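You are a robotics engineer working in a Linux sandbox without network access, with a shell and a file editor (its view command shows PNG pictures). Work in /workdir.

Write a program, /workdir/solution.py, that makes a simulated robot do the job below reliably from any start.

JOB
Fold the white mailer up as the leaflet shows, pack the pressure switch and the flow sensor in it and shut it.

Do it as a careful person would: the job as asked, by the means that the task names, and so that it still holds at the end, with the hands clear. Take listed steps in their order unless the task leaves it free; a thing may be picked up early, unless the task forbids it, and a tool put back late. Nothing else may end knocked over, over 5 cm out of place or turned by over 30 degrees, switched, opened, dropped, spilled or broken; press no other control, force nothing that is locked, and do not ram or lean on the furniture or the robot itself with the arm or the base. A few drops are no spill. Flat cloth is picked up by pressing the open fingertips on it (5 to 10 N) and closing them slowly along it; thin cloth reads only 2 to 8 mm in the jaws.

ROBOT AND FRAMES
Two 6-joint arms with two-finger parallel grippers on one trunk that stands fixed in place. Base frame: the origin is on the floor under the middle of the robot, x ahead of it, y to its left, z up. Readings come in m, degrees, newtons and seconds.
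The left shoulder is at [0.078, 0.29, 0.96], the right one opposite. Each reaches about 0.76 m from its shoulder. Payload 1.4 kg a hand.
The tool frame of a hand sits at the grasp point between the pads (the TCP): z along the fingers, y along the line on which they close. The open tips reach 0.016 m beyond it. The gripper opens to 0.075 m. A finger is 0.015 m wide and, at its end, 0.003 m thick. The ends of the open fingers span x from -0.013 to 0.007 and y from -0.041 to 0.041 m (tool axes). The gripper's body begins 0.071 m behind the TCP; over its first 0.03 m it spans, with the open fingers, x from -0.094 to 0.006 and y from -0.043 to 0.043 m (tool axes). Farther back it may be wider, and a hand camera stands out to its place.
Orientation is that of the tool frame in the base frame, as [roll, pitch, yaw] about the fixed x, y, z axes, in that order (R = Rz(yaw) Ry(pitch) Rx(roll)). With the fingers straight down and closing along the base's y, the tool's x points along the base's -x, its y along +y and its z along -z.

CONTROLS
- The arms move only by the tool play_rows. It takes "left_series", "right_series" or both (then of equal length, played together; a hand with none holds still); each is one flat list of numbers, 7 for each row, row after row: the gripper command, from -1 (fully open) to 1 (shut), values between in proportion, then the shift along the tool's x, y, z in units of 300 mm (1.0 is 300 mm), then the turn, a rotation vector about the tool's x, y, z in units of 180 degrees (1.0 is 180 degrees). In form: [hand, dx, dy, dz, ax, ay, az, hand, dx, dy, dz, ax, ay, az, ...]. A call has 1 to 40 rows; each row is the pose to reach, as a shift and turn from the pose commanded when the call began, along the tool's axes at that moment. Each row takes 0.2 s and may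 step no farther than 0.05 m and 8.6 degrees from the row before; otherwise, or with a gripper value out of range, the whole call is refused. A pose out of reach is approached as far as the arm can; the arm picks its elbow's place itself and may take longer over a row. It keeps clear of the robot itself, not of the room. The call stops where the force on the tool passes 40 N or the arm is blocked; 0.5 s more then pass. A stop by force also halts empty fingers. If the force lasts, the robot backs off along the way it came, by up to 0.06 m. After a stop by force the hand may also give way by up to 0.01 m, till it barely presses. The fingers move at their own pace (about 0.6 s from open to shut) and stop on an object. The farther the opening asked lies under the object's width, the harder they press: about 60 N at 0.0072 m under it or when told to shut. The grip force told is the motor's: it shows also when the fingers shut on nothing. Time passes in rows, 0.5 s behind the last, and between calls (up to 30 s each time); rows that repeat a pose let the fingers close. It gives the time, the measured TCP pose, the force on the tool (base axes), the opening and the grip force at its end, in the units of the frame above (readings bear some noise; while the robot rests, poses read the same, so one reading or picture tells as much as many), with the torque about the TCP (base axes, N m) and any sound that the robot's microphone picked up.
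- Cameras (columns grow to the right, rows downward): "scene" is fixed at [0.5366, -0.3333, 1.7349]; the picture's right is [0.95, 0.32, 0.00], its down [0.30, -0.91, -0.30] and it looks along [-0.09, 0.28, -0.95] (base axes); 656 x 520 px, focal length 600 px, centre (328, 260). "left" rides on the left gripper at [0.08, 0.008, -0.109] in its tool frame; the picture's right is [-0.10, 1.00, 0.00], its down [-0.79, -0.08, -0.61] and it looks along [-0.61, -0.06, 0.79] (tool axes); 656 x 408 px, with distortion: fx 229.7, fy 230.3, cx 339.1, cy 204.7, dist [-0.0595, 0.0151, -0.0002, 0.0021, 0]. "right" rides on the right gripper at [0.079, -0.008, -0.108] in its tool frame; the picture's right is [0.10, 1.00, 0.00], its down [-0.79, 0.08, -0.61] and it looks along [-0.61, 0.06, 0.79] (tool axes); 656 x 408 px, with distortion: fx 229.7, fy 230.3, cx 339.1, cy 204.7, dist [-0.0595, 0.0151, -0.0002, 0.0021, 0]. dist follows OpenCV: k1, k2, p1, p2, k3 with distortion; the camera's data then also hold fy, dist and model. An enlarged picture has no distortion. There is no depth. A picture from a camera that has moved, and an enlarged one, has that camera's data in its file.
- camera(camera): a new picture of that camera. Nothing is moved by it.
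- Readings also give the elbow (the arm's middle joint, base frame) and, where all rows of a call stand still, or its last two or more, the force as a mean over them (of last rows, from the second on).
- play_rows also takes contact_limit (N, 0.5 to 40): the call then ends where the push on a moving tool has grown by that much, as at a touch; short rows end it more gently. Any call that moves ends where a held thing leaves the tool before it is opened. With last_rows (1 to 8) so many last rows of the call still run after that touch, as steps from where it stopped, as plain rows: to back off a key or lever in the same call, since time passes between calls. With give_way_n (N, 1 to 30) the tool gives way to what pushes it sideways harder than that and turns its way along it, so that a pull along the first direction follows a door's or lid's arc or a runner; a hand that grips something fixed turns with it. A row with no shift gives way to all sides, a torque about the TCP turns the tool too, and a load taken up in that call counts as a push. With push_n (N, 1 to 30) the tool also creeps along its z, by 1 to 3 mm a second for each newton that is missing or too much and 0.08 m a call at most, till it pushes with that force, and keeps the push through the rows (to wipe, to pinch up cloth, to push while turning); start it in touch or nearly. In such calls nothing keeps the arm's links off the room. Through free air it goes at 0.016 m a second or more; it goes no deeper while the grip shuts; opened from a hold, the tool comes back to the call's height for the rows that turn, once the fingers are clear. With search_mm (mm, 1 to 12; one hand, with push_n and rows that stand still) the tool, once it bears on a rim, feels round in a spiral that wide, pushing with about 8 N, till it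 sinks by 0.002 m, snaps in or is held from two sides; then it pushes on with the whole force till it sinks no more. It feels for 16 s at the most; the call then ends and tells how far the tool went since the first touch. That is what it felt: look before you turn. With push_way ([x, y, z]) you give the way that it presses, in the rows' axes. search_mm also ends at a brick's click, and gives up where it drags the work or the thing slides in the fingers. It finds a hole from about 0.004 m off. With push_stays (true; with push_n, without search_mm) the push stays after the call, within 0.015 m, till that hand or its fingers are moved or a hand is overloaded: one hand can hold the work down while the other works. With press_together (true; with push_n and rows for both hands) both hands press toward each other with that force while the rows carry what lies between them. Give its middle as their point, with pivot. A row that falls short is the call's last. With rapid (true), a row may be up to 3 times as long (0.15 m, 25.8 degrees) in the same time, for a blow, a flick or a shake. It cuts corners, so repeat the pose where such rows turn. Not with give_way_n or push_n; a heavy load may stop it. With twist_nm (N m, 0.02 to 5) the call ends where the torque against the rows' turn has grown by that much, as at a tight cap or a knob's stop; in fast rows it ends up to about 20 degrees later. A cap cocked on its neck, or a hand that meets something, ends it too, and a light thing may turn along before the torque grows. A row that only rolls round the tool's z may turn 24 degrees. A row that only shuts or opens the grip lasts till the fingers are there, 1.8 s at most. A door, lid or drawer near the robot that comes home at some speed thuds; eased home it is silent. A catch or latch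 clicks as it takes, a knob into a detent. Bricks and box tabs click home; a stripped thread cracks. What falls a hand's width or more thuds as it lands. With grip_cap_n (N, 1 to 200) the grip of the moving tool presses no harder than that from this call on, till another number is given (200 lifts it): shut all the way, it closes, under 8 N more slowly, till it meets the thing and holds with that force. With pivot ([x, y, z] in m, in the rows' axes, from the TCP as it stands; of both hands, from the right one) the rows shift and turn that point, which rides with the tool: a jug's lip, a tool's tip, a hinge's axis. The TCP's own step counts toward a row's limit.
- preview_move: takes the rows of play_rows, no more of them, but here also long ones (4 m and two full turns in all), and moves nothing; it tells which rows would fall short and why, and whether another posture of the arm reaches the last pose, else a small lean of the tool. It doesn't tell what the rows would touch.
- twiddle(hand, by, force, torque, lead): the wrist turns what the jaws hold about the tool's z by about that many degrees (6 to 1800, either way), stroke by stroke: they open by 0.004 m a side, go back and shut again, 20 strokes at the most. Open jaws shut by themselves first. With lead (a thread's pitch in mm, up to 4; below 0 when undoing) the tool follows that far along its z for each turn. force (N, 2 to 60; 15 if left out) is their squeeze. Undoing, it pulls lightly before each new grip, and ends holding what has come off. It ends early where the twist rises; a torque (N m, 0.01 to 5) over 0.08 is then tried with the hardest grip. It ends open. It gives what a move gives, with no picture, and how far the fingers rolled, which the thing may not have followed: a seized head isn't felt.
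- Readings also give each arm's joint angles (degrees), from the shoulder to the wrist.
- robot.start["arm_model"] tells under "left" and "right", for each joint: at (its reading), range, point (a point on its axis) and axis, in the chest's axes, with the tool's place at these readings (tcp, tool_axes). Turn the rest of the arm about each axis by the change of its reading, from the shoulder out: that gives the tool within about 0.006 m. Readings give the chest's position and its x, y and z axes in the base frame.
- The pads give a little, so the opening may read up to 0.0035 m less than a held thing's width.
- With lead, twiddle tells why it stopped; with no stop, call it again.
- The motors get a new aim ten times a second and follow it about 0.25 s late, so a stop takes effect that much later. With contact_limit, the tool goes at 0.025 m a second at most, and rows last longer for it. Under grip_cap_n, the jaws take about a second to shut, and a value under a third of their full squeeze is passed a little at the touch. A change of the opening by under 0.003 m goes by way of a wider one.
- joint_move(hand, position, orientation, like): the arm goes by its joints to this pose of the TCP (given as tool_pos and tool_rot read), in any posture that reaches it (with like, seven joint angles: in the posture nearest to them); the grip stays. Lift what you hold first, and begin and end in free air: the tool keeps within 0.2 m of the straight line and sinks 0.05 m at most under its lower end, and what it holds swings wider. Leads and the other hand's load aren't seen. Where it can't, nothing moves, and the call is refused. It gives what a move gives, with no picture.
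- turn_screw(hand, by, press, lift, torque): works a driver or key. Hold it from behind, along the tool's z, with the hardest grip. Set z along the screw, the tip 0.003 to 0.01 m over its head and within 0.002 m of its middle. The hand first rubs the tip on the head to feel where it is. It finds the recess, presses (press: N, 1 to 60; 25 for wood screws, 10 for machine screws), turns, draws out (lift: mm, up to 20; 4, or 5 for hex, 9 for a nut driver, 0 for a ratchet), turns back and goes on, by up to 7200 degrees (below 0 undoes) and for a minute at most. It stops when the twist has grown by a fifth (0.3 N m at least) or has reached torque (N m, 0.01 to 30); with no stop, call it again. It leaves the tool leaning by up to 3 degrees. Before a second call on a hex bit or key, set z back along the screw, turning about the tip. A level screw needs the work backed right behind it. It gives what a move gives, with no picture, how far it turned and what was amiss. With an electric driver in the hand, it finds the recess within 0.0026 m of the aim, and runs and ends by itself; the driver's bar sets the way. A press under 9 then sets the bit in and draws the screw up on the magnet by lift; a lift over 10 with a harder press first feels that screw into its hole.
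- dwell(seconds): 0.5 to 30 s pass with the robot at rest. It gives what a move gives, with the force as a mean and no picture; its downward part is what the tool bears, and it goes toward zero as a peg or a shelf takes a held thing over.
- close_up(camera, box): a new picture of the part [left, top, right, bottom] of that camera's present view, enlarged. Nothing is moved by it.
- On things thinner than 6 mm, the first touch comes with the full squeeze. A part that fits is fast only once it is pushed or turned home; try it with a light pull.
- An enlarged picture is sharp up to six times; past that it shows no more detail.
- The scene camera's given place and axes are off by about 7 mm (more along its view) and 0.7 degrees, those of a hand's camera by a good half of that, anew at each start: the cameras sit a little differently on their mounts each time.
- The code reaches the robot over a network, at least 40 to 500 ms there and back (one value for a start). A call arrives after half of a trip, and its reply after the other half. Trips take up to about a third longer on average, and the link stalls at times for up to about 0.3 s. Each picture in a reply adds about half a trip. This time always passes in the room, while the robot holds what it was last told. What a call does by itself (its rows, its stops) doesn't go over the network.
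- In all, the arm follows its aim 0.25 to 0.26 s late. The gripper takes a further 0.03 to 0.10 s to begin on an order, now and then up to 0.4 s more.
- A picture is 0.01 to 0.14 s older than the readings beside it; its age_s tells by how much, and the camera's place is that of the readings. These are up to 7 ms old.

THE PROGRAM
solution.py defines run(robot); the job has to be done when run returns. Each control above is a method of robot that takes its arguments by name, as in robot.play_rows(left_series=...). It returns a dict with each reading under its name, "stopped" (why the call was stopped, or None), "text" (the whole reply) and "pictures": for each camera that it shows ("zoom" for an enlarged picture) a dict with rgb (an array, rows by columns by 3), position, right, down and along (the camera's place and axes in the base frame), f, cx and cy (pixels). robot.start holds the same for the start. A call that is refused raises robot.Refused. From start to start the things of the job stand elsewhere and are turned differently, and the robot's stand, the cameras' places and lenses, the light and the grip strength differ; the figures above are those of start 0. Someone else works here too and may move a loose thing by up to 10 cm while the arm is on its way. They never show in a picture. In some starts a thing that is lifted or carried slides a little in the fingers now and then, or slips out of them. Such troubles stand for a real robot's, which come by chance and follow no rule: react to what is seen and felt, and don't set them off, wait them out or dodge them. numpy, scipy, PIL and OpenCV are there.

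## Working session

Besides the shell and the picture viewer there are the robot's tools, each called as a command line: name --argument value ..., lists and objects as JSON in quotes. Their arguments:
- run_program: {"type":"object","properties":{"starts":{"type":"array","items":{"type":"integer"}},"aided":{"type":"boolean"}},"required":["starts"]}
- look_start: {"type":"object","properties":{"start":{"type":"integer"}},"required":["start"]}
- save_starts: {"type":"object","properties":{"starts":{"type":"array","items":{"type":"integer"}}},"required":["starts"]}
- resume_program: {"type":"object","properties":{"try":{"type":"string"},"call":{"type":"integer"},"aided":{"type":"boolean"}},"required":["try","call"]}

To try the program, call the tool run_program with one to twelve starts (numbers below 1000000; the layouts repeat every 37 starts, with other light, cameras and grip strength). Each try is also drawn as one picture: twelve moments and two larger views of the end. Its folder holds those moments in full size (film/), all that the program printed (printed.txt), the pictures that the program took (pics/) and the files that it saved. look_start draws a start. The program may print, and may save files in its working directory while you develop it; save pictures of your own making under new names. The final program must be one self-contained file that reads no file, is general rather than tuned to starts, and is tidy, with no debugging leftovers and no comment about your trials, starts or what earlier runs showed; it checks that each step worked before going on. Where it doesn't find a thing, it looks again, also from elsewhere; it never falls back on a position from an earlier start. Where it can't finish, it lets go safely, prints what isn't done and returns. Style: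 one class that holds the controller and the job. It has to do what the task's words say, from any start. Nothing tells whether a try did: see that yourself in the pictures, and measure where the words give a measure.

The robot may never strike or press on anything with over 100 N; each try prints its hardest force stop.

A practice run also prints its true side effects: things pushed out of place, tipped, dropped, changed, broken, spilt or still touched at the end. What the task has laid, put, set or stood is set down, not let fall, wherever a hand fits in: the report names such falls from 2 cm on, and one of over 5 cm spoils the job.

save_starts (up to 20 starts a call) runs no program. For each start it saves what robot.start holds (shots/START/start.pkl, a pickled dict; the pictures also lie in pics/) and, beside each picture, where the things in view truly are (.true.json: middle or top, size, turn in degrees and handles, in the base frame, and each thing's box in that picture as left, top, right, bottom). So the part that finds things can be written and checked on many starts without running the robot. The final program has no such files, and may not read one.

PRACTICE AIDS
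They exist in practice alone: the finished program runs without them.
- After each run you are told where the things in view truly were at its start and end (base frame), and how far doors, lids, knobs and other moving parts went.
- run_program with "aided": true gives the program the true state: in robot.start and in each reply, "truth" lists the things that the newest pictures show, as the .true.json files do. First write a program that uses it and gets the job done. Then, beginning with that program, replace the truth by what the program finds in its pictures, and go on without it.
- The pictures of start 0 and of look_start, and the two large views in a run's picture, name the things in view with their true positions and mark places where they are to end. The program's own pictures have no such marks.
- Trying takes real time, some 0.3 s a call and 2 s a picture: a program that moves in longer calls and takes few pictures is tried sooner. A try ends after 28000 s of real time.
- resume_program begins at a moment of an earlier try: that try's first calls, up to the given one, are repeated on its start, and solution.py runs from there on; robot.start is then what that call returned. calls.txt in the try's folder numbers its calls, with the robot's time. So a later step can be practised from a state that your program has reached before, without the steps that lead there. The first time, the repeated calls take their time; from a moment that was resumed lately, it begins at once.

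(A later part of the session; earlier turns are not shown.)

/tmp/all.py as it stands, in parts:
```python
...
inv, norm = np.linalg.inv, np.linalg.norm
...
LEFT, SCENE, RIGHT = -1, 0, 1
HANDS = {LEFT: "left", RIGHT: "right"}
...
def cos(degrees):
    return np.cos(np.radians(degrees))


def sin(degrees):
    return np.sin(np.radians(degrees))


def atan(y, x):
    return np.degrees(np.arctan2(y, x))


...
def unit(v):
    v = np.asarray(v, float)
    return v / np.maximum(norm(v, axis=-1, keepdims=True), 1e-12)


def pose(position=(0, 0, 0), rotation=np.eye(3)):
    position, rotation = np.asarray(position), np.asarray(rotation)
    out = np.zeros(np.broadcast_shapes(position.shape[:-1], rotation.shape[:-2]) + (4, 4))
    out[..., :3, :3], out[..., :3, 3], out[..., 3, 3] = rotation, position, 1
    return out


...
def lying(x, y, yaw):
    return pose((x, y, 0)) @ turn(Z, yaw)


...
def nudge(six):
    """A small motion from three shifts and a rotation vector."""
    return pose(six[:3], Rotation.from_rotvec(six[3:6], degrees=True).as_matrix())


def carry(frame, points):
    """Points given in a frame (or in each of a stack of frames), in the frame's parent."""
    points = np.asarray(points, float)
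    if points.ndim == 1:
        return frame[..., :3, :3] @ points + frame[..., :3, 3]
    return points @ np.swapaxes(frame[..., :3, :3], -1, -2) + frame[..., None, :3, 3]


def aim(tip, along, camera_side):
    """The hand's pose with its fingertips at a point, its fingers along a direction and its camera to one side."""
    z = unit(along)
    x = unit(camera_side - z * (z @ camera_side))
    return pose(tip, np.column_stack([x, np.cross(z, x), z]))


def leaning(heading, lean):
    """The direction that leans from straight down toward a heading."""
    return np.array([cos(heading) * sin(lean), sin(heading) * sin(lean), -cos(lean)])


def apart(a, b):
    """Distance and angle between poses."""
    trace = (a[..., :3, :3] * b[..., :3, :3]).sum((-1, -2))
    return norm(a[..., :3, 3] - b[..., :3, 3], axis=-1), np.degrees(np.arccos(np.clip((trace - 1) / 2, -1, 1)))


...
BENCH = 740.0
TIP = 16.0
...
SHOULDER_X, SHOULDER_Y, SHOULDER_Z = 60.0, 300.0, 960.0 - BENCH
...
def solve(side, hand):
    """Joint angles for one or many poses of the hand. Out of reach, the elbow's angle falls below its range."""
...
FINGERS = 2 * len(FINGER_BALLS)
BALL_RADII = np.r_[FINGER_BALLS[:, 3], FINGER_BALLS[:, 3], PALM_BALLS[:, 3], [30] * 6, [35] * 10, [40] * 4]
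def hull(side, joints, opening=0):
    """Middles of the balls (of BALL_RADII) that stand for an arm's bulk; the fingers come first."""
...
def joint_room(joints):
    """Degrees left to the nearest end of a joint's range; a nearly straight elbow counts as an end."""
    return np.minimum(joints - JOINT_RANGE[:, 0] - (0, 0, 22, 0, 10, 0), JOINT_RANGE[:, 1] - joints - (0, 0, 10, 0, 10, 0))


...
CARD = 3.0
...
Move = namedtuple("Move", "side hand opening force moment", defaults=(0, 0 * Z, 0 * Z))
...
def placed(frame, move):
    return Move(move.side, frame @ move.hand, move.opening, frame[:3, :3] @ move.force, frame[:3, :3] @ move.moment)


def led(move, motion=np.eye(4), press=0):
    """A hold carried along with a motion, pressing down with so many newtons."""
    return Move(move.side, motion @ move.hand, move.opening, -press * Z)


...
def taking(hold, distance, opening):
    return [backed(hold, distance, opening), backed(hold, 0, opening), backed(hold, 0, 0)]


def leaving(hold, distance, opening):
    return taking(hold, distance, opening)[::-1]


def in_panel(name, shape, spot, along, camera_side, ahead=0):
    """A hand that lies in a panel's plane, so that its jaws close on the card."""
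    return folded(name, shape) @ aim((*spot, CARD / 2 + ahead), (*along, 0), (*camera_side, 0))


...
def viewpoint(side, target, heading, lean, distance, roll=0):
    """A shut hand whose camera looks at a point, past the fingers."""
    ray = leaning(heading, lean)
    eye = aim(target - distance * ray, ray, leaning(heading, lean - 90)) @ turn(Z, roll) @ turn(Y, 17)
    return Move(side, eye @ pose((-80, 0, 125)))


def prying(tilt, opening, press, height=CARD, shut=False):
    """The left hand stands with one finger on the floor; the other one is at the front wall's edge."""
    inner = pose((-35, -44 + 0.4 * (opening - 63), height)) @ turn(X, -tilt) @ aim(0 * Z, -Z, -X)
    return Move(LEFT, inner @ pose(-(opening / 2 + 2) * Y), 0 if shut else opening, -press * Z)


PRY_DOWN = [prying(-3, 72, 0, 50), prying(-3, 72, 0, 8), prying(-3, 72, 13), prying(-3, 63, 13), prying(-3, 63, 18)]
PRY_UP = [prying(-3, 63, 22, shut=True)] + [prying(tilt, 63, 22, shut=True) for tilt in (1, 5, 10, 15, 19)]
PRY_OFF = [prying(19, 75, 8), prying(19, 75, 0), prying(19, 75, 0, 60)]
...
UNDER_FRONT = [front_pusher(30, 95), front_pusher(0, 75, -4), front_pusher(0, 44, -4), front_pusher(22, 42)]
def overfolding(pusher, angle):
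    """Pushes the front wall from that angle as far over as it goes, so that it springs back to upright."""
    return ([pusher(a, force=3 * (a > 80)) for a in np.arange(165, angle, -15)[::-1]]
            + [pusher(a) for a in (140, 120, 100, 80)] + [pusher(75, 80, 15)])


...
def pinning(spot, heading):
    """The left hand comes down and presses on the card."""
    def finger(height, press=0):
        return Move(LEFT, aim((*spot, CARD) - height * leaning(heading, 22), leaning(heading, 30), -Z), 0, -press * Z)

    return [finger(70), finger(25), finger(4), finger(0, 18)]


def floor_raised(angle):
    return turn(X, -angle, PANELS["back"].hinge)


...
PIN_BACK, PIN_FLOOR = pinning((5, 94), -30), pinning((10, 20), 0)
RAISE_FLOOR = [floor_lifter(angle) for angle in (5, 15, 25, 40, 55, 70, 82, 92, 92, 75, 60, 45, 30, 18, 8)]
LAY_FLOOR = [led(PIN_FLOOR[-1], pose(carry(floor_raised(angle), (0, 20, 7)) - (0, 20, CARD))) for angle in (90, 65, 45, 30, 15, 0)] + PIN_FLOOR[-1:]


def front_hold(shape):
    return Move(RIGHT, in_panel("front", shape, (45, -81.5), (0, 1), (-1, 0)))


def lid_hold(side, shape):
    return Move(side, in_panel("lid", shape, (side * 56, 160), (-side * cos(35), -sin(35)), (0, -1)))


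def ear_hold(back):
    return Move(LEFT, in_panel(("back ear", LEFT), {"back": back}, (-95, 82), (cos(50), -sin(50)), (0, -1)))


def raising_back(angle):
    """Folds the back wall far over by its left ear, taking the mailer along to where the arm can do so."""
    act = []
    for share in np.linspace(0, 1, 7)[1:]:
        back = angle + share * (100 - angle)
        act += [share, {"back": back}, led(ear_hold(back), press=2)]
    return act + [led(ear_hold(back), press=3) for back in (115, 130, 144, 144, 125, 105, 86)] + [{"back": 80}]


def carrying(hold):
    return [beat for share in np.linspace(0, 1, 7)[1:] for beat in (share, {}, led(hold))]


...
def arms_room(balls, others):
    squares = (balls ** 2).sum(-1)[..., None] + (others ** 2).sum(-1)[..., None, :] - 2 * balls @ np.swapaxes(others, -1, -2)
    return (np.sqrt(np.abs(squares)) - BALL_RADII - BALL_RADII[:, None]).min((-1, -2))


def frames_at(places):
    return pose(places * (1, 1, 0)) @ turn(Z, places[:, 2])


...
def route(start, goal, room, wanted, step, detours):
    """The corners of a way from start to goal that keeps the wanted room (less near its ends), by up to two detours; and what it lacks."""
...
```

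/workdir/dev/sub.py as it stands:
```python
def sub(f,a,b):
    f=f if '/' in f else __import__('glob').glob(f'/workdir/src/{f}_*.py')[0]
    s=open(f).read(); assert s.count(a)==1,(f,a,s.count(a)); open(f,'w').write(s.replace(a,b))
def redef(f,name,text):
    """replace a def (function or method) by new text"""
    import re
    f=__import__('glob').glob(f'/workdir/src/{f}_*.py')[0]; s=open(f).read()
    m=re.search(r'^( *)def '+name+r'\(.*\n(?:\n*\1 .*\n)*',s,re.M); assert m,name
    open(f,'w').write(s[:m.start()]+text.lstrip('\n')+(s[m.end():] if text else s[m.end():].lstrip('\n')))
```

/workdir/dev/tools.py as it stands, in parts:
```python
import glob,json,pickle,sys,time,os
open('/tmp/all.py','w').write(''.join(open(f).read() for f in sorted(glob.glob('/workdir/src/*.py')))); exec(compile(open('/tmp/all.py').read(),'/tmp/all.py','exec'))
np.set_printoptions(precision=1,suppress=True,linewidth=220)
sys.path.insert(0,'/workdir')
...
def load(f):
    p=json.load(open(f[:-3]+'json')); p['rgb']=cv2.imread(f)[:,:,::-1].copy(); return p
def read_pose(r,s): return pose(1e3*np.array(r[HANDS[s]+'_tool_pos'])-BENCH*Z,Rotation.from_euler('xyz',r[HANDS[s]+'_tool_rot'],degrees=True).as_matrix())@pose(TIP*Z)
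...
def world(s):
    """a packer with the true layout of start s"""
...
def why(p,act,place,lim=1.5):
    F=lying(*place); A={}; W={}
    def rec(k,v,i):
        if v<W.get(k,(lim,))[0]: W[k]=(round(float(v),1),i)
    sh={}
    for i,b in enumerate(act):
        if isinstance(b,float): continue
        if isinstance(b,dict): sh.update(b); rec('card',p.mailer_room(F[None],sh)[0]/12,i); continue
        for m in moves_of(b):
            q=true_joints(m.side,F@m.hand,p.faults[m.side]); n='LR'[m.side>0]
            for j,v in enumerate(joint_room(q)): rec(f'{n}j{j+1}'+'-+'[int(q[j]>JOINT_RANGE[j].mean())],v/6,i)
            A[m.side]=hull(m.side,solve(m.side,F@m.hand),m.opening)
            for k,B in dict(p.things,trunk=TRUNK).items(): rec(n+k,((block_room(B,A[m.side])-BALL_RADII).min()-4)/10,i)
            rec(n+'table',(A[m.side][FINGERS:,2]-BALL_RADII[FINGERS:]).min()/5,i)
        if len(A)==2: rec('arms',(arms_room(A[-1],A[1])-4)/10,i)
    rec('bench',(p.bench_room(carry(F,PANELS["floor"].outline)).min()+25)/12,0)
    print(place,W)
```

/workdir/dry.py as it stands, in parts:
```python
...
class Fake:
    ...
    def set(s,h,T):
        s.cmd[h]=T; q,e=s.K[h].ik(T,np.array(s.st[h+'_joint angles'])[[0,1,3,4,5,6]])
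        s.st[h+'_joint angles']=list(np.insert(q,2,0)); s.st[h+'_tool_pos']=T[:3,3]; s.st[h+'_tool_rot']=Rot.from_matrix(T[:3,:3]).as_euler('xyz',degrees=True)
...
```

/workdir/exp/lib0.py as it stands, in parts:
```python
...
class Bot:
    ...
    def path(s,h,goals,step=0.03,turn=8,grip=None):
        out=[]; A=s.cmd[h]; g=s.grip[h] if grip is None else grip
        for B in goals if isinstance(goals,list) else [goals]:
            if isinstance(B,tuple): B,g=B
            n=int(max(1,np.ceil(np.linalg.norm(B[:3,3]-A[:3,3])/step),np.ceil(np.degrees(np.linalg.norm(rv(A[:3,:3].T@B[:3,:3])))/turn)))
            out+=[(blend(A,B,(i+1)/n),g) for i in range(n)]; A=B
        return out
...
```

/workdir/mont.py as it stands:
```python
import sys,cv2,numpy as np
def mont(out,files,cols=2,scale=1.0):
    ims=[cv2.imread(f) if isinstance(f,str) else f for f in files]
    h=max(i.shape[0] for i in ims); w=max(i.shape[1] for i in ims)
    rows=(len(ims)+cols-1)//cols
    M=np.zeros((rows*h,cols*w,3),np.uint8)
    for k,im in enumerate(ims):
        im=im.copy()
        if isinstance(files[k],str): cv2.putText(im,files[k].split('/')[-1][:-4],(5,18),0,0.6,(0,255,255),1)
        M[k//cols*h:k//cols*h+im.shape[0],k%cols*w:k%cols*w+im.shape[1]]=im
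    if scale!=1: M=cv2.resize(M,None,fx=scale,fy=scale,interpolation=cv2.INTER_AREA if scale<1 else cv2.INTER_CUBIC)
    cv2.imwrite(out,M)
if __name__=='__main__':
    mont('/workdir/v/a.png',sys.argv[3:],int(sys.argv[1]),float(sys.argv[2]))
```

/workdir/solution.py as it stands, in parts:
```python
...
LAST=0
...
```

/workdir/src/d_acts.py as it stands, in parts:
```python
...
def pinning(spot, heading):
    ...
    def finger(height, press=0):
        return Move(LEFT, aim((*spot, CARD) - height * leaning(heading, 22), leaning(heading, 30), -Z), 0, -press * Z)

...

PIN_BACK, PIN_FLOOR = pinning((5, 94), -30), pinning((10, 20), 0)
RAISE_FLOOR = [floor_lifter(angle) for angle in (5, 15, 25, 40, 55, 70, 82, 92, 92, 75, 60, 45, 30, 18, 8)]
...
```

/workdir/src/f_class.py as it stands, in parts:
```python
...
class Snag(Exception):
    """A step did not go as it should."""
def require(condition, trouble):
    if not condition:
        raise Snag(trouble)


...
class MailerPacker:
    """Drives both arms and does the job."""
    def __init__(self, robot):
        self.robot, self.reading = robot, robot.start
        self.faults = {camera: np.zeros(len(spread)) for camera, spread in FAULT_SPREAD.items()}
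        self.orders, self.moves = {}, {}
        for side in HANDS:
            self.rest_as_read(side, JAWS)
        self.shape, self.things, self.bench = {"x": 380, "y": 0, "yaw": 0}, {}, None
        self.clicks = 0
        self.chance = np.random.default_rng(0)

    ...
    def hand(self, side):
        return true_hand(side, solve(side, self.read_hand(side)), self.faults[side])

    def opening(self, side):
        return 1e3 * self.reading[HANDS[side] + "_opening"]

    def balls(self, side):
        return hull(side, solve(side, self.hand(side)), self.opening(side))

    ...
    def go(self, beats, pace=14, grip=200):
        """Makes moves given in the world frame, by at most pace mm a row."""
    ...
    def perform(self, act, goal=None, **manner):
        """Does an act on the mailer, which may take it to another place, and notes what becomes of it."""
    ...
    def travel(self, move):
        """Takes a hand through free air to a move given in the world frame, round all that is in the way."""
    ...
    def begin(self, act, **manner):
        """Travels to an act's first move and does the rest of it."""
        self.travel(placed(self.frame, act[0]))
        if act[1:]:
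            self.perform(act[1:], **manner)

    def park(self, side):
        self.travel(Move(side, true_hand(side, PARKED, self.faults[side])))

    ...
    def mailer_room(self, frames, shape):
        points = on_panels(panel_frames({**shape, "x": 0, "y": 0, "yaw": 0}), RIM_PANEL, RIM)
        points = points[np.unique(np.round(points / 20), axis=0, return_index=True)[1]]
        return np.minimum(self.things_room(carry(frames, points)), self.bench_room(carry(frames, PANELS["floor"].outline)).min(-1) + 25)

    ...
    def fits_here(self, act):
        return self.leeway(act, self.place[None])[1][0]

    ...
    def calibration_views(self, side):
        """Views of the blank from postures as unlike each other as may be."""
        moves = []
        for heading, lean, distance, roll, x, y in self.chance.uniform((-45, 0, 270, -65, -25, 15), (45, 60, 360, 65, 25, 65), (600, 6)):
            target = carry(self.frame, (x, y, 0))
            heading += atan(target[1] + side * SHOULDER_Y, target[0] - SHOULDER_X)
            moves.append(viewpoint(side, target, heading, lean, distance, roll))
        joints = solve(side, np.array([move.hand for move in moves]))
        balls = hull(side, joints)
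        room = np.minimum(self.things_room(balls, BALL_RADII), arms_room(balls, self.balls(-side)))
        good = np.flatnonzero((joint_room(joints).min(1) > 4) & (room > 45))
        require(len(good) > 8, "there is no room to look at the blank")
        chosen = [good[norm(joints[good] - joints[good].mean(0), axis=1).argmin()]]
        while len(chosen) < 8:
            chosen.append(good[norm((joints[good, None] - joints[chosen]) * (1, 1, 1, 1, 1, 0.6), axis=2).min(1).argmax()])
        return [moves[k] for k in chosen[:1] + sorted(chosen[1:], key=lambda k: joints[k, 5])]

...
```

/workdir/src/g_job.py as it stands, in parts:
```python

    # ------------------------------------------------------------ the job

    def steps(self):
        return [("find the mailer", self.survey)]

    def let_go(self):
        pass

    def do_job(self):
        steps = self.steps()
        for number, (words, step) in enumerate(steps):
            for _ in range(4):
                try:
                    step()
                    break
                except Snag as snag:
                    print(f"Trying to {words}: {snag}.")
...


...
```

run_program --starts '[14,28]' --aided true

```text
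start 14: the program ran to its end; ended at 81 s after 43 calls; force stops 0; side effects: none; picture: runs/063_start14/film.png
truly, at the start (base frame, m): white mailer middle [0.365, 0.002, 0.741], turned -73.0 degrees; pressure switch middle [0.685, -0.111, 0.754], turned -123.0 degrees; white mailer inside top [0.369, 0.003, 0.743], turned -73.0 degrees; flow sensor middle [0.755, -0.166, 0.754], turned -133.0 degrees; white mailer left front ear middle [0.26, 0.076, 0.741], turned to -0.0 degrees (shut 90.0, open 0.0); white mailer left outer wall middle [0.332, 0.108, 0.741], turned to -0.0 degrees (shut 90.0, open 0.0); white mailer left wall top middle [0.323, 0.137, 0.741], turned to -0.0 degrees (shut 90.0, open 0.0); white mailer left inner wall middle [0.314, 0.166, 0.741], turned to -0.0 degrees (shut 90.0, open 0.0); white mailer front wall middle [0.29, -0.022, 0.741], turned to 0.0 degrees (shut 90.0, open 0.0); white mailer left back ear middle [0.408, 0.123, 0.741], turned to 0.0 degrees (shut 90.0, open 0.0); white mailer back wall middle [0.441, 0.025, 0.741], turned to -0.0 degrees (shut 90.0, open 0.0); white mailer right front ear middle [0.322, -0.119, 0.741], turned to -0.0 degrees (shut 90.0, open 0.0); white mailer left lid wing middle [0.487, 0.136, 0.741], turned to 0.0 degrees (shut 90.0, open 0.0); white mailer right outer wall middle [0.398, -0.104, 0.741], turned to -0.0 degrees (shut 90.0, open 0.0); white mailer lid middle [0.514, 0.048, 0.741], turned to -0.0 degrees (shut 90.0, open 0.0); white mailer right back ear middle [0.47, -0.073, 0.741], turned to 0.0 degrees (shut 90.0, open 0.0)
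truly, at the end (base frame, m): white mailer middle [0.365, 0.002, 0.741], turned -73.0 degrees; pressure switch middle [0.685, -0.111, 0.754], turned -123.0 degrees; white mailer inside top [0.369, 0.003, 0.743], turned -73.0 degrees; flow sensor middle [0.755, -0.166, 0.754], turned -133.0 degrees; white mailer left inner wall middle [0.314, 0.166, 0.741], turned to -0.0 degrees (shut 90.0, open 0.0); white mailer left wall top middle [0.323, 0.137, 0.741], turned to -0.0 degrees (shut 90.0, open 0.0); white mailer right front ear middle [0.322, -0.119, 0.741], turned to -0.0 degrees (shut 90.0, open 0.0); white mailer right inner wall middle [0.416, -0.162, 0.741], turned to -0.0 degrees (shut 90.0, open 0.0); white mailer left outer wall middle [0.332, 0.108, 0.741], turned to -0.0 degrees (shut 90.0, open 0.0); white mailer right wall top middle [0.407, -0.134, 0.741], turned to -0.0 degrees (shut 90.0, open 0.0); white mailer left front ear middle [0.26, 0.076, 0.741], turned to -0.0 degrees (shut 90.0, open 0.0); white mailer left back ear middle [0.408, 0.123, 0.741], turned to 0.0 degrees (shut 90.0, open 0.0); white mailer right outer wall middle [0.398, -0.104, 0.741], turned to -0.0 degrees (shut 90.0, open 0.0); mailer leaflet middle [0.615, 0.336, 0.873], turned -38.0 degrees; white mailer left lid wing middle [0.487, 0.136, 0.741], turned to 0.0 degrees (shut 90.0, open 0.0); white mailer front wall middle [0.29, -0.022, 0.741], turned to 0.0 degrees (shut 90.0, open 0.0)
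truly, parts that move: white mailer left front ear turns from 90 (shut) to 0 (open) degrees: -0 at the start, -0 to -0 on the way, -0 at the end; white mailer left outer wall turns from 90 (shut) to 0 (open) degrees: -0 at the start, -0 to -0 on the way, -0 at the end; white mailer left wall top turns from 90 (shut) to 0 (open) degrees: -0 at the start, -0 to -0 on the way, -0 at the end; white mailer left inner wall turns from 90 (shut) to 0 (open) degrees: -0 at the start, -0 to -0 on the way, -0 at the end; white mailer front wall turns from 90 (shut) to 0 (open) degrees: 0 at the start, 0 to 0 on the way, 0 at the end; white mailer left back ear turns from 90 (shut) to 0 (open) degrees: 0 at the start, 0 to 0 on the way, 0 at the end; white mailer back wall turns from 90 (shut) to 0 (open) degrees: -0 at the start, -0 to -0 on the way, -0 at the end; white mailer right front ear turns from 90 (shut) to 0 (open) degrees: -0 at the start, -0 to -0 on the way, -0 at the end
The mailer is folded, packed and shut.

start 28: the program ran to its end; ended at 81 s after 43 calls; force stops 0; side effects: none; picture: runs/063_start28/film.png
truly, at the start (base frame, m): white mailer middle [0.266, 0.04, 0.741], turned -63.0 degrees; pressure switch middle [0.55, -0.091, 0.754], turned -85.0 degrees; white mailer inside top [0.269, 0.042, 0.743], turned -63.0 degrees; flow sensor middle [0.64, -0.091, 0.754], turned -95.0 degrees; white mailer right inner wall middle [0.344, -0.113, 0.741], turned to -0.0 degrees (shut 90.0, open 0.0); white mailer right wall top middle [0.33, -0.086, 0.741], turned to -0.0 degrees (shut 90.0, open 0.0); white mailer right outer wall middle [0.316, -0.058, 0.741], turned to -0.0 degrees (shut 90.0, open 0.0); white mailer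 right front ear middle [0.243, -0.086, 0.741], turned to -0.0 degrees (shut 90.0, open 0.0); white mailer right back ear middle [0.381, -0.015, 0.741], turned to 0.0 degrees (shut 90.0, open 0.0); white mailer left outer wall middle [0.215, 0.139, 0.741], turned to -0.0 degrees (shut 90.0, open 0.0); white mailer back wall middle [0.336, 0.076, 0.741], turned to -0.0 degrees (shut 90.0, open 0.0); white mailer left back ear middle [0.288, 0.167, 0.741], turned to 0.0 degrees (shut 90.0, open 0.0); white mailer left wall top middle [0.201, 0.167, 0.741], turned to -0.0 degrees (shut 90.0, open 0.0); white mailer front wall middle [0.196, 0.005, 0.741], turned to 0.0 degrees (shut 90.0, open 0.0); white mailer left front ear middle [0.15, 0.096, 0.741], turned to -0.0 degrees (shut 90.0, open 0.0); white mailer left inner wall middle [0.188, 0.193, 0.741], turned to -0.0 degrees (shut 90.0, open 0.0)
truly, at the end (base frame, m): white mailer middle [0.266, 0.04, 0.741], turned -63.0 degrees; pressure switch middle [0.55, -0.091, 0.754], turned -85.0 degrees; white mailer inside top [0.269, 0.042, 0.743], turned -63.0 degrees; flow sensor middle [0.64, -0.091, 0.754], turned -95.0 degrees; white mailer left inner wall middle [0.188, 0.193, 0.741], turned to -0.0 degrees (shut 90.0, open 0.0); white mailer left wall top middle [0.201, 0.167, 0.741], turned to -0.0 degrees (shut 90.0, open 0.0); white mailer left back ear middle [0.288, 0.167, 0.741], turned to 0.0 degrees (shut 90.0, open 0.0); white mailer left lid wing middle [0.364, 0.194, 0.741], turned to 0.0 degrees (shut 90.0, open 0.0); mailer leaflet middle [0.529, 0.409, 0.873], turned -53.0 degrees; white mailer left outer wall middle [0.215, 0.139, 0.741], turned to -0.0 degrees (shut 90.0, open 0.0); white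 mailer right inner wall middle [0.344, -0.113, 0.741], turned to -0.0 degrees (shut 90.0, open 0.0); white mailer left front ear middle [0.15, 0.096, 0.741], turned to -0.0 degrees (shut 90.0, open 0.0); white mailer right front ear middle [0.243, -0.086, 0.741], turned to -0.0 degrees (shut 90.0, open 0.0); white mailer lid middle [0.405, 0.112, 0.741], turned to -0.0 degrees (shut 90.0, open 0.0); white mailer right wall top middle [0.33, -0.086, 0.741], turned to -0.0 degrees (shut 90.0, open 0.0); white mailer back wall middle [0.336, 0.076, 0.741], turned to -0.0 degrees (shut 90.0, open 0.0)
truly, parts that move: white mailer right inner wall turns from 90 (shut) to 0 (open) degrees: -0 at the start, -0 to -0 on the way, -0 at the end; white mailer right wall top turns from 90 (shut) to 0 (open) degrees: -0 at the start, -0 to -0 on the way, -0 at the end; white mailer right outer wall turns from 90 (shut) to 0 (open) degrees: -0 at the start, -0 to -0 on the way, -0 at the end; white mailer right front ear turns from 90 (shut) to 0 (open) degrees: -0 at the start, -0 to -0 on the way, -0 at the end; white mailer right back ear turns from 90 (shut) to 0 (open) degrees: 0 at the start, 0 to 0 on the way, 0 at the end; white mailer left outer wall turns from 90 (shut) to 0 (open) degrees: -0 at the start, -0 to -0 on the way, -0 at the end; white mailer back wall turns from 90 (shut) to 0 (open) degrees: -0 at the start, -0 to -0 on the way, -0 at the end; white mailer left back ear turns from 90 (shut) to 0 (open) degrees: 0 at the start, 0 to 0 on the way, 0 at the end
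The mailer is folded, packed and shut.
```

```bash
cd /workdir && tail -n 30 runs/063_*/out.txt
```

```text
==> runs/063_start14/out.txt <==
== 0 find the mailer t=0 cpu=0
   cal [0.1 0.2 0.3 0.6 1.1] [-0.7 -0.  -0.2  2.7] [-0.  0. -0.  0.]
   cal [0.1 1.3 0.7 0.9 1.2 0.4 0.2 0.7 0.5] [-0.9  0.   0.1  4. ] [-0. -0. -0. -0.]
   cal [0.1 1.3 0.7 0.9 1.2 0.4 0.2 0.7 0.5 0.3 0.4 0.5 0.5] [-0.9  0.   0.1  4. ] [ 2.6 -0.8 -1.5 -0. ]
   cal [0.1 1.3 0.7 0.9 1.2 0.4 0.2 0.7 0.5 1.1 0.6 0.7 0.6 1.  0.6 0.6 0.9] [-0.9  0.   0.1  3.9] [ 2.6 -0.6 -1.6 -1.4]
41 survey: box(0, 0, 0, 0) LOOK 0.97/381
== end t=80 cpu=29

==> runs/063_start28/out.txt <==
== 0 find the mailer t=0 cpu=0
   cal [0.  0.6 0.3 1.2 1.3] [ 3.1  0.3 -0.5 -3.2] [ 0.  0.  0. -0.]
   cal [0.  2.1 1.  1.1 1.4 1.1 0.6 0.8 0.9] [ 2.5  0.  -0.9 -1.2] [ 0. -0.  0. -0.]
   cal [0.  2.1 1.  1.1 1.4 1.1 0.6 0.9 0.9 0.6 0.6 0.8 0.5] [ 2.5  0.  -0.9 -1.2] [ 0.9 -1.1 -4.4 -2. ]
41 survey: box(0, 0, 0, 0) LOOK 0.96/377
== end t=79 cpu=29
```

```bash
cd /workdir && cat > t5.py <<'E'
exec(open('/workdir/dev/tools.py').read())
F=lying(390,30,-30)
print(RAISE_FLOOR[7].hand[:3,3])
for spot,head in (((5,94),-30),((-10,94),-30),((-20,94),-20),((5,94),-50),((-10,94),-50)):
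    a=hull(LEFT,solve(LEFT,F@pinning(spot,head)[-1].hand)); o=[]
    for m in RAISE_FLOOR[5:8]:
        b=hull(RIGHT,solve(RIGHT,F@m.hand)); d=norm(a[:,None]-b,axis=2)-BALL_RADII-BALL_RADII[:,None]; o.append((d.min().round(),*map(int,np.unravel_index(d.argmin(),d.shape))))
    loc=carry(inv(F),a); print(spot,head,o,FINGERS,'min v',(loc[:,1]-BALL_RADII)[loc[:,2]<175].min().round(),joint_room(solve(LEFT,F@pinning(spot,head)[-1].hand)))
E
python3 t5.py
```

```text
[ 30.   59.  132.5]
(5, 94) -30 [(np.float64(31.0), 26, 0), (np.float64(9.0), 26, 0), (np.float64(-2.0), 27, 0)] 26 min v 40.0 [150.8  81.4  51.8  82.4  60.2  84.1]
(-10, 94) -30 [(np.float64(39.0), 26, 0), (np.float64(21.0), 26, 0), (np.float64(10.0), 27, 0)] 26 min v 40.0 [151.1  83.6  47.6  84.3  60.   83.8]
(-20, 94) -20 [(np.float64(42.0), 26, 0), (np.float64(24.0), 26, 0), (np.float64(16.0), 27, 0)] 26 min v 42.0 [150.   86.   42.5  86.3  64.9  94.2]
(5, 94) -50 [(np.float64(39.0), 26, 0), (np.float64(19.0), 27, 0), (np.float64(2.0), 28, 0)] 26 min v 40.0 [152.5  78.2  59.   70.1  52.5  62.2]
(-10, 94) -50 [(np.float64(46.0), 23, 0), (np.float64(27.0), 23, 0), (np.float64(12.0), 28, 0)] 26 min v 40.0 [152.9  80.5  54.6  72.   52.4  61.8]
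```

```bash
cd /workdir && python3 - <<'E'
exec(open('dev/sub.py').read())
sub('d','leaning(heading, 30), -Z), 0, -press * Z)','leaning(heading, 30), -X), 0, -press * Z)')
sub('d','pinning((5, 94), -30)','pinning((0, 92), -50)')
E
python3 t5.py; cat dev/layouts.py | head -20; python3 - <<'E'
import pickle,numpy as np
L=pickle.load(open('/workdir/v/layouts.pkl','rb'))
for s in range(37): print(s,*[k[:2]+str(tuple(int(round(x)) for x in v)).replace(' ','') for k,v in L[s].items() if k in('mailer','switch','sensor')],end=' | ' if s%2==0 else '\n')
E
```

```text
[ 30.   59.  132.5]
(5, 94) -30 [(np.float64(70.0), 31, 0), (np.float64(45.0), 31, 0), (np.float64(23.0), 31, 0)] 26 min v 75.0 [154.1  79.1  55.2  80.3  58.8 114.6]
(-10, 94) -30 [(np.float64(72.0), 26, 0), (np.float64(46.0), 26, 0), (np.float64(23.0), 26, 0)] 26 min v 75.0 [154.6  81.3  50.9  82.1  58.6 114.2]
(-20, 94) -20 [(np.float64(64.0), 26, 0), (np.float64(38.0), 26, 0), (np.float64(18.0), 26, 0)] 26 min v 66.0 [152.7  84.9  44.2  87.4  63.7 114.5]
(5, 94) -50 [(np.float64(84.0), 36, 0), (np.float64(60.0), 31, 0), (np.float64(38.0), 31, 0)] 26 min v 89.0 [156.8  72.7  67.2  65.4  51.3 111.6]
(-10, 94) -50 [(np.float64(85.0), 31, 0), (np.float64(60.0), 31, 0), (np.float64(38.0), 31, 0)] 26 min v 89.0 [157.3  75.   62.6  67.4  51.2 111. ]
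exec(open('/workdir/dev/tools.py').read())
ims=[]; L={}
for s in range(37):
    A={}
    for c in ('left','right','scene'):
        T={t['name']:t for t in json.load(open(f'shots/{s}/pics/000_{c}.true.json'))['things']}; A.update(T)
        if c!='scene' and all('box' in T.get(k,{}) for k in('flow sensor','pressure switch')):
            b=np.array([T[k]['box'] for k in('flow sensor','pressure switch')]); c0=((b[:,:2].min(0)+b[:,2:].max(0))/2); im=cv2.imread(f'shots/{s}/pics/000_{c}.png')
            ims.append((-(b[:,2:]-b[:,:2]).prod(1).sum(),cv2.resize(cv2.getRectSubPix(im,(130,100),tuple(c0)),None,fx=3,fy=3,interpolation=2)))
    L[s]={k.split()[-1]:(A[k]['centre'][0]*1e3,A[k]['centre'][1]*1e3,A[k]['yaw']) for k in('white mailer','flow sensor','pressure switch','mailer leaflet') if k in A}
    m,l=L[s]['mailer'],L[s].get('leaflet'); t=''
    if l: F=inv(lying(*l)); t=f"rel mailer {carry(F,(*m[:2],0))[:2].round()} {wrap(m[2]-l[2])} items {carry(F,[(*L[s][k][:2],0) for k in('sensor','switch') if k in L[s]] or [(0,0,0)]).mean(0)[:2].round()}"
    print(s,np.array(l or 0).round(),t)
pickle.dump(L,open('v/layouts.pkl','wb'))
ims.sort(key=lambda a:a[0]); mont('v/a.png',[i for _,i in ims[:4]],4)
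0 ma(326,59,-38) se(627,-138,164) sw(643,-50,174) | 1 ma(258,90,-82) se(610,6,18) sw(646,-76,28)
2 ma(400,78,-55) se(635,-144,-180) sw(626,-55,-170) | 3 ma(473,-19,45) se(579,-257,163) sw(598,-169,173)
4 ma(319,190,-22) se(562,-21,-42) sw(509,-93,-32) | 5 ma(422,37,-45) se(674,-118,-21) sw(649,-204,-11)
6 ma(391,-1,-2) se(665,-211,-111) sw(579,-188,-101) | 7 ma(301,7,-45) se(646,-91,-17) sw(628,-179,-7)
8 ma(315,61,-42) se(626,-142,139) sw(678,-69,149) | 9 ma(337,155,-79) se(593,-104,-123) sw(514,-62,-113)
10 ma(327,71,-36) se(661,-137,141) sw(711,-62,151) | 11 ma(289,131,-76) se(625,-155,-122) sw(545,-115,-112)
12 ma(406,120,-61) se(694,14,-1) sw(701,-75,9) | 13 ma(407,102,-32) se(710,-128,-179) sw(701,-39,-169)
14 ma(365,2,-73) se(755,-166,-133) sw(685,-111,-123) | 15 ma(352,68,-59) se(682,-173,-43) sw(627,-244,-33)
16 ma(345,82,-43) se(688,-48,-94) sw(598,-49,-84) | 17 ma(251,81,-64) se(441,-131,129) sw(505,-68,139)
18 ma(311,61,-66) se(585,-103,108) sw(668,-68,118) | 19 ma(364,11,23) se(631,-101,-161) sw(593,-20,-151)
20 ma(482,92,-17) se(660,-141,55) sw(738,-186,65) | 21 ma(272,122,-20) se(586,-33,99) sw(673,-11,109)
22 ma(305,89,-16) se(548,-142,1) sw(557,-231,11) | 23 ma(394,166,-42) se(673,-68,-171) sw(650,19,-161)
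24 ma(344,-118,-121) se(426,-539,101) sw(512,-513,111) | 25 ma(362,96,48) se(487,-65,67) sw(573,-92,77)
26 ma(357,33,-69) se(703,-196,173) sw(706,-106,-177) | 27 ma(350,160,-7) se(514,-18,33) sw(570,-89,43)
28 ma(266,40,-63) se(640,-91,-95) sw(550,-91,-85) | 29 ma(311,41,-26) se(683,-210,158) sw(709,-124,168)
30 ma(349,225,-62) se(669,-113,-131) sw(596,-61,-121) | 31 ma(375,70,-65) se(721,-241,-110) sw(634,-219,-100)
32 ma(250,142,-81) se(581,28,39) sw(645,-36,49) | 33 ma(291,109,-83) se(573,-162,-74) sw(490,-194,-64)
34 ma(393,60,-15) se(662,-25,35) sw(720,-94,45) | 35 ma(427,176,-13) se(654,-40,-42) sw(600,-111,-32)
36 ma(337,54,-45) se(639,-140,123) sw(709,-84,133) | 
```

```bash
cd /workdir && python3 - <<'E'
exec(open('dev/sub.py').read())
sub('d','''def prying(''','''def outward(side, point):
    """The heading from a shoulder to a point."""
    return atan(point[1] + side * SHOULDER_Y, point[0] - SHOULDER_X)


SPOTS = np.array([(-115, 0), (115, 0), (0, -20), (0, 165), (-170, 0), (170, 0), (-55, 130), (55, 130)])


def sliding(start, goal, spots):
    """Two fingertips press on the flat blank and drag it from one place to another."""
    def fingers(share, height, press=0, drag=0):
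        here, onward = frames_at(start + np.outer((share, share + 0.01), goal - start))
        moves = []
        for side, spot in zip(HANDS, spots):
            tip, next_tip = (carry(frame, (*spot, CARD + height)) for frame in (here, onward))
            heading, lean = outward(side, tip), np.interp(tip[0], (220, 340, 600), (-14, 0, 12))
            hand = aim(tip, leaning(heading, lean), leaning(heading, -90))
            moves.append(placed(inv(here), Move(side, hand, 0, drag * unit(next_tip - tip) - press * Z)))
        return [float(share), tuple(moves)]

    drag = [beat for share in (*np.linspace(0, 1, 9), 1) for beat in fingers(share, 0, 13, 7)]
    return fingers(0, 45) + fingers(0, 4) + fingers(0, 0, 13) + drag + fingers(1, 0, 13) + fingers(1, 1) + fingers(1, 80)


def prying(''')
sub('f','heading += atan(target[1] + side * SHOULDER_Y, target[0] - SHOULDER_X)\n            moves.append(viewpoint(side, target, heading, lean, distance, roll))','moves.append(viewpoint(side, target, outward(side, target) + heading, lean, distance, roll))')
sub('d','''def front_hold(shape):
    return Move(RIGHT, in_panel("front", shape, (45, -81.5), (0, 1), (-1, 0)))''','''def front_hold(side, shape):
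    return Move(side, in_panel("front", shape, (side * 45, -81.5), (0, 1), (-1, 0)))''')
redef('d','ear_hold','''
def ear_hold(side, shape):
    return Move(side, in_panel(("back ear", side), shape, (side * 95, 82), (-side * cos(50), -sin(50)), (0, -1)))


def wall_hold(side, _):
    return Move(side, aim((side * 80, 14, 30), leaning(90, 50), -Y))
''')
redef('d','raising_back','''
def raising_back(angle):
    """Folds the back wall far over by its left ear, taking the mailer along to where the arm can do so."""
    def hold(back, press):
        return led(ear_hold(LEFT, {"back": back}), press=press)

    act = []
    for share in np.linspace(0, 1, 7)[1:]:
        back = angle + share * (100 - angle)
        act += [share, {"back": back}, hold(back, 2)]
    return act + [hold(back, 3) for back in (115, 130, 144, 144, 125, 105, 86)] + [{"back": 80}]
''')
sub('d','''LAY_FLOOR = [led(PIN_FLOOR[-1], pose(carry(floor_raised(angle), (0, 20, 7)) - (0, 20, CARD))) for angle in (90, 65, 45, 30, 15, 0)] + PIN_FLOOR[-1:]
''','''LAY_FLOOR = [led(PIN_FLOOR[-1], pose(carry(floor_raised(angle), (0, 20, 7)) - (0, 20, CARD))) for angle in (90, 65, 45, 30, 15, 0)] + PIN_FLOOR[-1:]
FIRST_FOLDS = ([{}] + PRY_DOWN + UNDER_FRONT[:2] + PRY_UP + UNDER_FRONT[2:] + PRY_OFF + PIN_BACK + RAISE_FLOOR + LAY_FLOOR
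               + overfolding(front_pusher, 40))
''')
sub('f','self.orders, self.moves = {}, {}','self.orders, self.moves, self.holders = {}, {}, set()')
open('src/g_job.py','w').write('''
    # ------------------------------------------------------------ getting the mailer in hand and in place

    def approach(self, act, **doubts):
        """Travels to an act's first move and looks from there, till the mailer is found where it was thought to be."""
        for _ in range(3):
            self.travel(placed(self.frame, act[0]))
            if self.look(act[0].side, **doubts) < 14:
                return
            require(self.fits_here(act) > -0.4, "the mailer has been moved")
        raise Snag("the mailer does not stay in its place")

    def slide(self, goal):
        """Slides the flat blank by one stroke toward a goal."""
        detours = self.place + self.chance.random((400, 1)) * (goal - self.place) + self.chance.normal(size=(400, 3)) * (45, 45, 15)
        corners, lack = route(self.place, goal, lambda places: self.mailer_room(frames_at(places), self.shape), 25, np.array([6, 6, 2]), detours)
        way = next((corner for corner in corners[1:] if norm((corner - self.place) * (1, 1, 3)) > 20), goal) - self.place
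        way /= max(1, abs(way[2]) / 55, norm(way[:2]) / 220)
        pairs = [pair for pair in itertools.permutations(SPOTS, 2) if 150 < norm(pair[0] - pair[1]) < 260]
        for end in self.place + np.outer((1, 0.5, 0.25), way):
            act = min((sliding(self.place, end, pair) for pair in pairs), key=lambda act: self.leeway(act, end[None])[2][0])
            if self.leeway(act, end[None])[1][0] > 0.3:
                break
        else:
            raise Snag("there is no room to slide the blank")
        hovering = [placed(self.frame, move) for move in act[1]]
        for move in sorted(hovering, key=lambda move: -arms_room(hull(move.side, solve(move.side, move.hand)), self.balls(-move.side))):
            self.travel(move)
        if self.look(*HANDS) < 14:
            self.perform(act, end)
            self.look(*HANDS, doubt=14)

    def slide_for(self, act):
        """Slides the flat blank till there is room for an act."""
        for attempt in range(9):
            goal, leeway = self.station(act)
            if self.fits_here(act) > min(leeway - 0.2, 0.9) - 0.1 * attempt:
                return
            self.slide(goal)
        raise Snag("the blank could not be slid to where there is room")

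    def take(self, side, hold):
        """Pinches the card, and then lets the other hand go."""
        self.approach(taking(hold(side, self.shape), 75, 38))
        self.holders.add(side)
        self.perform(taking(hold(side, self.shape), 75, 38))
        require(0.8 < self.opening(side) < 11, "the jaws missed the card")
        self.leave(-side)

    def leave(self, side):
        if side in self.holders:
            self.holders.remove(side)
            self.perform(leaving(self.hold(side), 75, 32))

    def bring(self, act):
        """The holding hand takes the mailer to where there is room for an act."""
        (side,) = self.holders
        hold = self.hold(side)
        if self.fits_here([{}, hold] + act) < 1.2:
            goal, leeway = self.station(carrying(hold) + act)
            require(leeway > -0.4, "there is no room to work")
            self.park(-side)
            self.perform(carrying(hold), goal)

    def get_hold(self, side, hold):
        """Gets the mailer into a hand; if it is out of that hand's reach, the other one brings it."""
        def act(side, hold):
            return taking(hold(side, self.shape), 75, 38)

        if side in self.holders and apart(self.hold(side).hand, hold(side, self.shape).hand)[0] < 25:
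            return
        if not self.holders and self.fits_here(act(side, hold)) < 0.3:
            self.take(*max(self.holds(), key=lambda option: self.fits_here(act(*option))))
        if -side in self.holders:
            self.bring(act(side, hold))
        elif self.fits_here(act(side, hold)) < 0.3:
            self.bring(act(side, hold))
        self.leave(side)
        self.take(side, hold)

    def holds(self):
        """The holds that the mailer offers as it is."""
        offered = {lid_hold: self.shape.get("back", 0) > 30, front_hold: self.shape.get("front", 0) > 60}
        return [(side, hold) for side in HANDS for hold in offered if offered[hold]]

    # ------------------------------------------------------------ the job

    def fold_front(self):
        """Pries the front wall up, creases the back wall by raising the floor, and folds the front wall upright."""
        self.slide_for(FIRST_FOLDS)
        self.begin(UNDER_FRONT[:1])
        self.approach(FIRST_FOLDS[1:])
        self.perform(PRY_DOWN + UNDER_FRONT[:2])
        self.perform(PRY_UP, grip=14)
        self.perform(UNDER_FRONT[2:])
        self.perform(PRY_OFF)
        self.look(LEFT, unsure=["front"])
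        require(self.shape["front"] > 10, "the front wall did not come up")
        self.begin(PIN_BACK)
        self.perform(RAISE_FLOOR[:5])
        self.perform(RAISE_FLOOR[5:9])
        self.perform(RAISE_FLOOR[9:])
        self.perform(PIN_BACK[:0:-1])
        self.perform(LAY_FLOOR)
        self.perform(overfolding(front_pusher, 40)[:-5])
        self.perform(overfolding(front_pusher, 40)[-5:] + [{"front": 85, "back": 40}])
        self.perform(PIN_FLOOR[::-1])
        self.look(*HANDS, doubt=12, unsure=["front", "back"])

    def fold_back(self):
        self.get_hold(LEFT, ear_hold)
        self.park(RIGHT)
        act = raising_back(self.shape["back"])
        self.perform(act, self.station(act + leaving(ear_hold(LEFT, {"back": 86}), 75, 32) + taking(lid_hold(LEFT, {"back": 80}), 75, 38))[0])
        self.leave(LEFT)
        self.look(LEFT, doubt=15, unsure=["back"])

    def steps(self):
        return [("find the mailer", self.survey), ("fold the front wall up", self.fold_front), ("fold the back wall up", self.fold_back)]

    def let_go(self):
        pass

    def do_job(self):
        steps = self.steps()
        for number, (words, step) in enumerate(steps):
            for _ in range(4):
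                try:
                    step()
                    break
                except Snag as snag:
                    print(f"Trying to {words}: {snag}.")
                    self.let_go()
            else:
                print("Not done: " + "; ".join(words for words, _ in steps[number:]) + ".")
                return
        print("The mailer is folded, packed and shut.")


def run(robot):
    MailerPacker(robot).do_job()
''')
open('dev/dry.py','w').write('''"""dry.py LAST starts... : kinematics only"""
exec(open('/workdir/dev/tools.py').read())
import traceback
def dry(s,last,verbose=False):
    W=world(s); log=[]
    class Fake:
        class Refused(Exception): pass
        start=pickle.load(open(f'/workdir/shots/{s}/start.pkl','rb')); t=0; n=0
        def __init__(f): f.r={k:v for k,v in f.start.items() if k!='pictures'}; f.r.update(stopped=None,text='')
        def play_rows(f,**k):
            for side,h in HANDS.items():
                if h+'_series' in k:
                    R=np.reshape(k[h+'_series'],(-1,7)); assert len(R)<=40; r=R[-1]; T=read_pose(f.r,side)@pose(-TIP*Z)@nudge(np.r_[r[1:4]*300,r[4:]*180])
                    f.r.update({h+'_tool_pos':(T[:3,3]+BENCH*Z)/1e3,h+'_tool_rot':Rotation.from_matrix(T[:3,:3]).as_euler('xyz',degrees=True),h+'_opening':max((1-r[0])/2*.075,p.thick()/1e3)})
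            f.t+=len(R)*.2+.8; f.n+=1; return dict(f.r,heard='click')
        def dwell(f,seconds): f.t+=seconds; return dict(f.r)
    p=MailerPacker(Fake()); p.looks=0; p.W=W; p.log=log; p.thick=lambda:2
    def survey():
        p.shape,p.things,p.bench=W.shape,W.things,W.bench
        for side in HANDS: p.park(side)
    def look(*a,**k): p.looks+=len(a)+1; return 0
    p.survey=survey; p.look=look; real=p.station; go=p.go; where=lambda:'/'.join([f.name for f in traceback.extract_stack() if hasattr(MailerPacker,f.name)][:-1])
    def station(*a,**k):
        r=real(*a,**k); t='%.1f@%.0f,%.0f,%.0f'%(r[1],*r[0]); t in log or log.append(t); return r
    def spygo(*a,**k):
        go(*a,**k); d=arms_room(p.balls(-1),p.balls(1))
        if d<3: log.append(f'ARMS{d:.0f}:'+where())
    p.station=station; p.go=spygo; sl=p.slide; p.slide=lambda g:(log.append('s'),sl(g))
    def spyroute(*a):
        r=ROUTE(*a)
        if r[1]>6: log.append('lack%.0f:'%r[1]+where())
        return r
    globals()['route']=spyroute
    if os.path.exists('/workdir/dev/dry2.py'): exec(open('/workdir/dev/dry2.py').read(),{**globals(),'p':p,'s':s})
    t=time.process_time()
    try:
        for i,(w,st) in enumerate(p.steps()[:last+1]): st(); log.append(f'|{i}')
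    except Snag as e: log.append(f'SNAG {e} {[f.name for f in traceback.extract_tb(e.__traceback__)][1:-1]}')
    print(s,*log[1:],f't={p.robot.t:.0f} n={p.robot.n} pics={p.looks} cpu={time.process_time()-t:.0f}',flush=True)
    return p
ROUTE=route
def job(s): dry(s,int(sys.argv[1]))
if __name__=='__main__' and len(sys.argv)>1:
    from multiprocessing import Pool
    Pool(2).map(job,[int(a) for a in sys.argv[2:]] or range(37),1)
''')
E
export OMP_NUM_THREADS=1 OPENBLAS_NUM_THREADS=1; time python3 dev/dry.py 2 14 3 17 25 24 9
```

```text
25 0.5@330,124,-18 s s SNAG there is no room to slide the blank ['fold_front', 'slide_for', '<lambda>'] t=16 n=5 pics=6 cpu=6
17 0.3@320,160,-22 s s s s SNAG there is no room to slide the blank ['fold_front', 'slide_for', '<lambda>'] t=35 n=11 pics=18 cpu=13
9 0.5@360,172,-26 s s s SNAG there is no room to slide the blank ['fold_front', 'slide_for', '<lambda>'] t=26 n=8 pics=12 cpu=12multiprocessing.pool.RemoteTraceback: 
"""
Traceback (most recent call last):
  File "/workdir/dev/dry.py", line 42, in job
    def job(s): dry(s,int(sys.argv[1]))
                ~~~^^^^^^^^^^^^^^^^^^^^
  File "/workdir/dev/dry.py", line 37, in dry
    for i,(w,st) in enumerate(p.steps()[:last+1]): st(); log.append(f'|{i}')
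                                                   ~~^^
  File "/tmp/all.py", line 1468, in fold_front
    require(self.shape["front"] > 10, "the front wall did not come up")
            ~~~~~~~~~~^^^^^^^^^
KeyError: 'front'
"""

The above exception was the direct cause of the following exception:

Traceback (most recent call last):
  File "/workdir/dev/dry.py", line 45, in <module>
    Pool(2).map(job,[int(a) for a in sys.argv[2:]] or range(37),1)
    ~~~~~~~~~~~^^^^^^^^^^^^^^^^^^^^^^^^^^^^^^^^^^^^^^^^^^^^^^^^^^^
KeyError: 'front'

real	0m30.068s
user	0m41.536s
sys	0m5.849s
```

```bash
cd /workdir && python3 - <<'E'
exec(open('dev/sub.py').read())
sub('g','self.perform(PRY_OFF)','self.perform(PRY_OFF + [{"front": 22}])')
sub('dev/tools.py','if isinstance(b,float): continue','if isinstance(b,float): F=lying(*(p.place+b*(place-p.place))); continue')
sub('dev/tools.py','import glob,json,pickle,sys,time,os\n','import glob,json,pickle,sys,time,os\nos.environ["OMP_NUM_THREADS"]=os.environ["OPENBLAS_NUM_THREADS"]="1"\n')
E
cat > t5.py <<'E'
exec(open('/workdir/dev/dry.py').read())
for s in (25,17,9):
    p=dry(s,1); g=p.station(FIRST_FOLDS)[0]; print(p.place,g)
    pairs=[pair for pair in itertools.permutations(SPOTS, 2) if 150 < norm(pair[0] - pair[1]) < 260]
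    e=p.place+(g-p.place)*.25
    for pr in sorted(pairs,key=lambda pr:p.leeway(sliding(p.place,e,pr),e[None])[2][0])[:3]: print(*pr,end=''); why(p,sliding(p.place,e,pr),e)
E
python3 t5.py
```

```text
25 0.5@330,124,-18 s s SNAG there is no room to slide the blank ['fold_front', 'slide_for', '<lambda>'] t=16 n=5 pics=6 cpu=7
[346.5 108.2  25.8] [330. 124. -18.]
[115   0] [-115    0][342.4 112.2  14.8] {'arms': (-0.1, 7), 'Rj3-': (1.4, 31), 'Rj4+': (-0.5, 31)}
[ 55 130] [-115    0][342.4 112.2  14.8] {'arms': (-0.6, 31), 'Rj3-': (1.4, 31), 'Rj4+': (-0.5, 31)}
[  0 165] [-115    0][342.4 112.2  14.8] {'arms': (-0.7, 7), 'Rj3-': (1.4, 31), 'Rj4+': (-0.5, 31)}
17 0.3@320,160,-22 s s s s SNAG there is no room to slide the blank ['fold_front', 'slide_for', '<lambda>'] t=35 n=11 pics=18 cpu=13
[270.3 147.4 -43.9] [320. 160. -22.]
[  0 165] [170   0][282.7 150.6 -38.4] {'Rj3-': (-4.3, 31), 'Rj4+': (0.3, 31)}
[-55 130] [170   0][282.7 150.6 -38.4] {'Rj3-': (-4.3, 31), 'Rj4+': (0.3, 31)}
[ 55 130] [170   0][282.7 150.6 -38.4] {'arms': (0.8, 1), 'Rj3-': (-4.3, 31), 'Rj4+': (0.3, 31)}
9 0.5@360,172,-26 s s s SNAG there is no room to slide the blank ['fold_front', 'slide_for', '<lambda>'] t=26 n=8 pics=12 cpu=12
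[329.6 171.4 -59.1] [360. 172. -26.]
[-55 130] [170   0][337.2 171.6 -50.8] {'Rj3-': (-5.8, 31), 'Rj4+': (0.6, 31)}
[  0 165] [170   0][337.2 171.6 -50.8] {'Rj3-': (-5.8, 31), 'Rj4+': (0.6, 31)}
[ 55 130] [170   0][337.2 171.6 -50.8] {'Rj3-': (-5.8, 31), 'Rj4+': (0.6, 31)}
```

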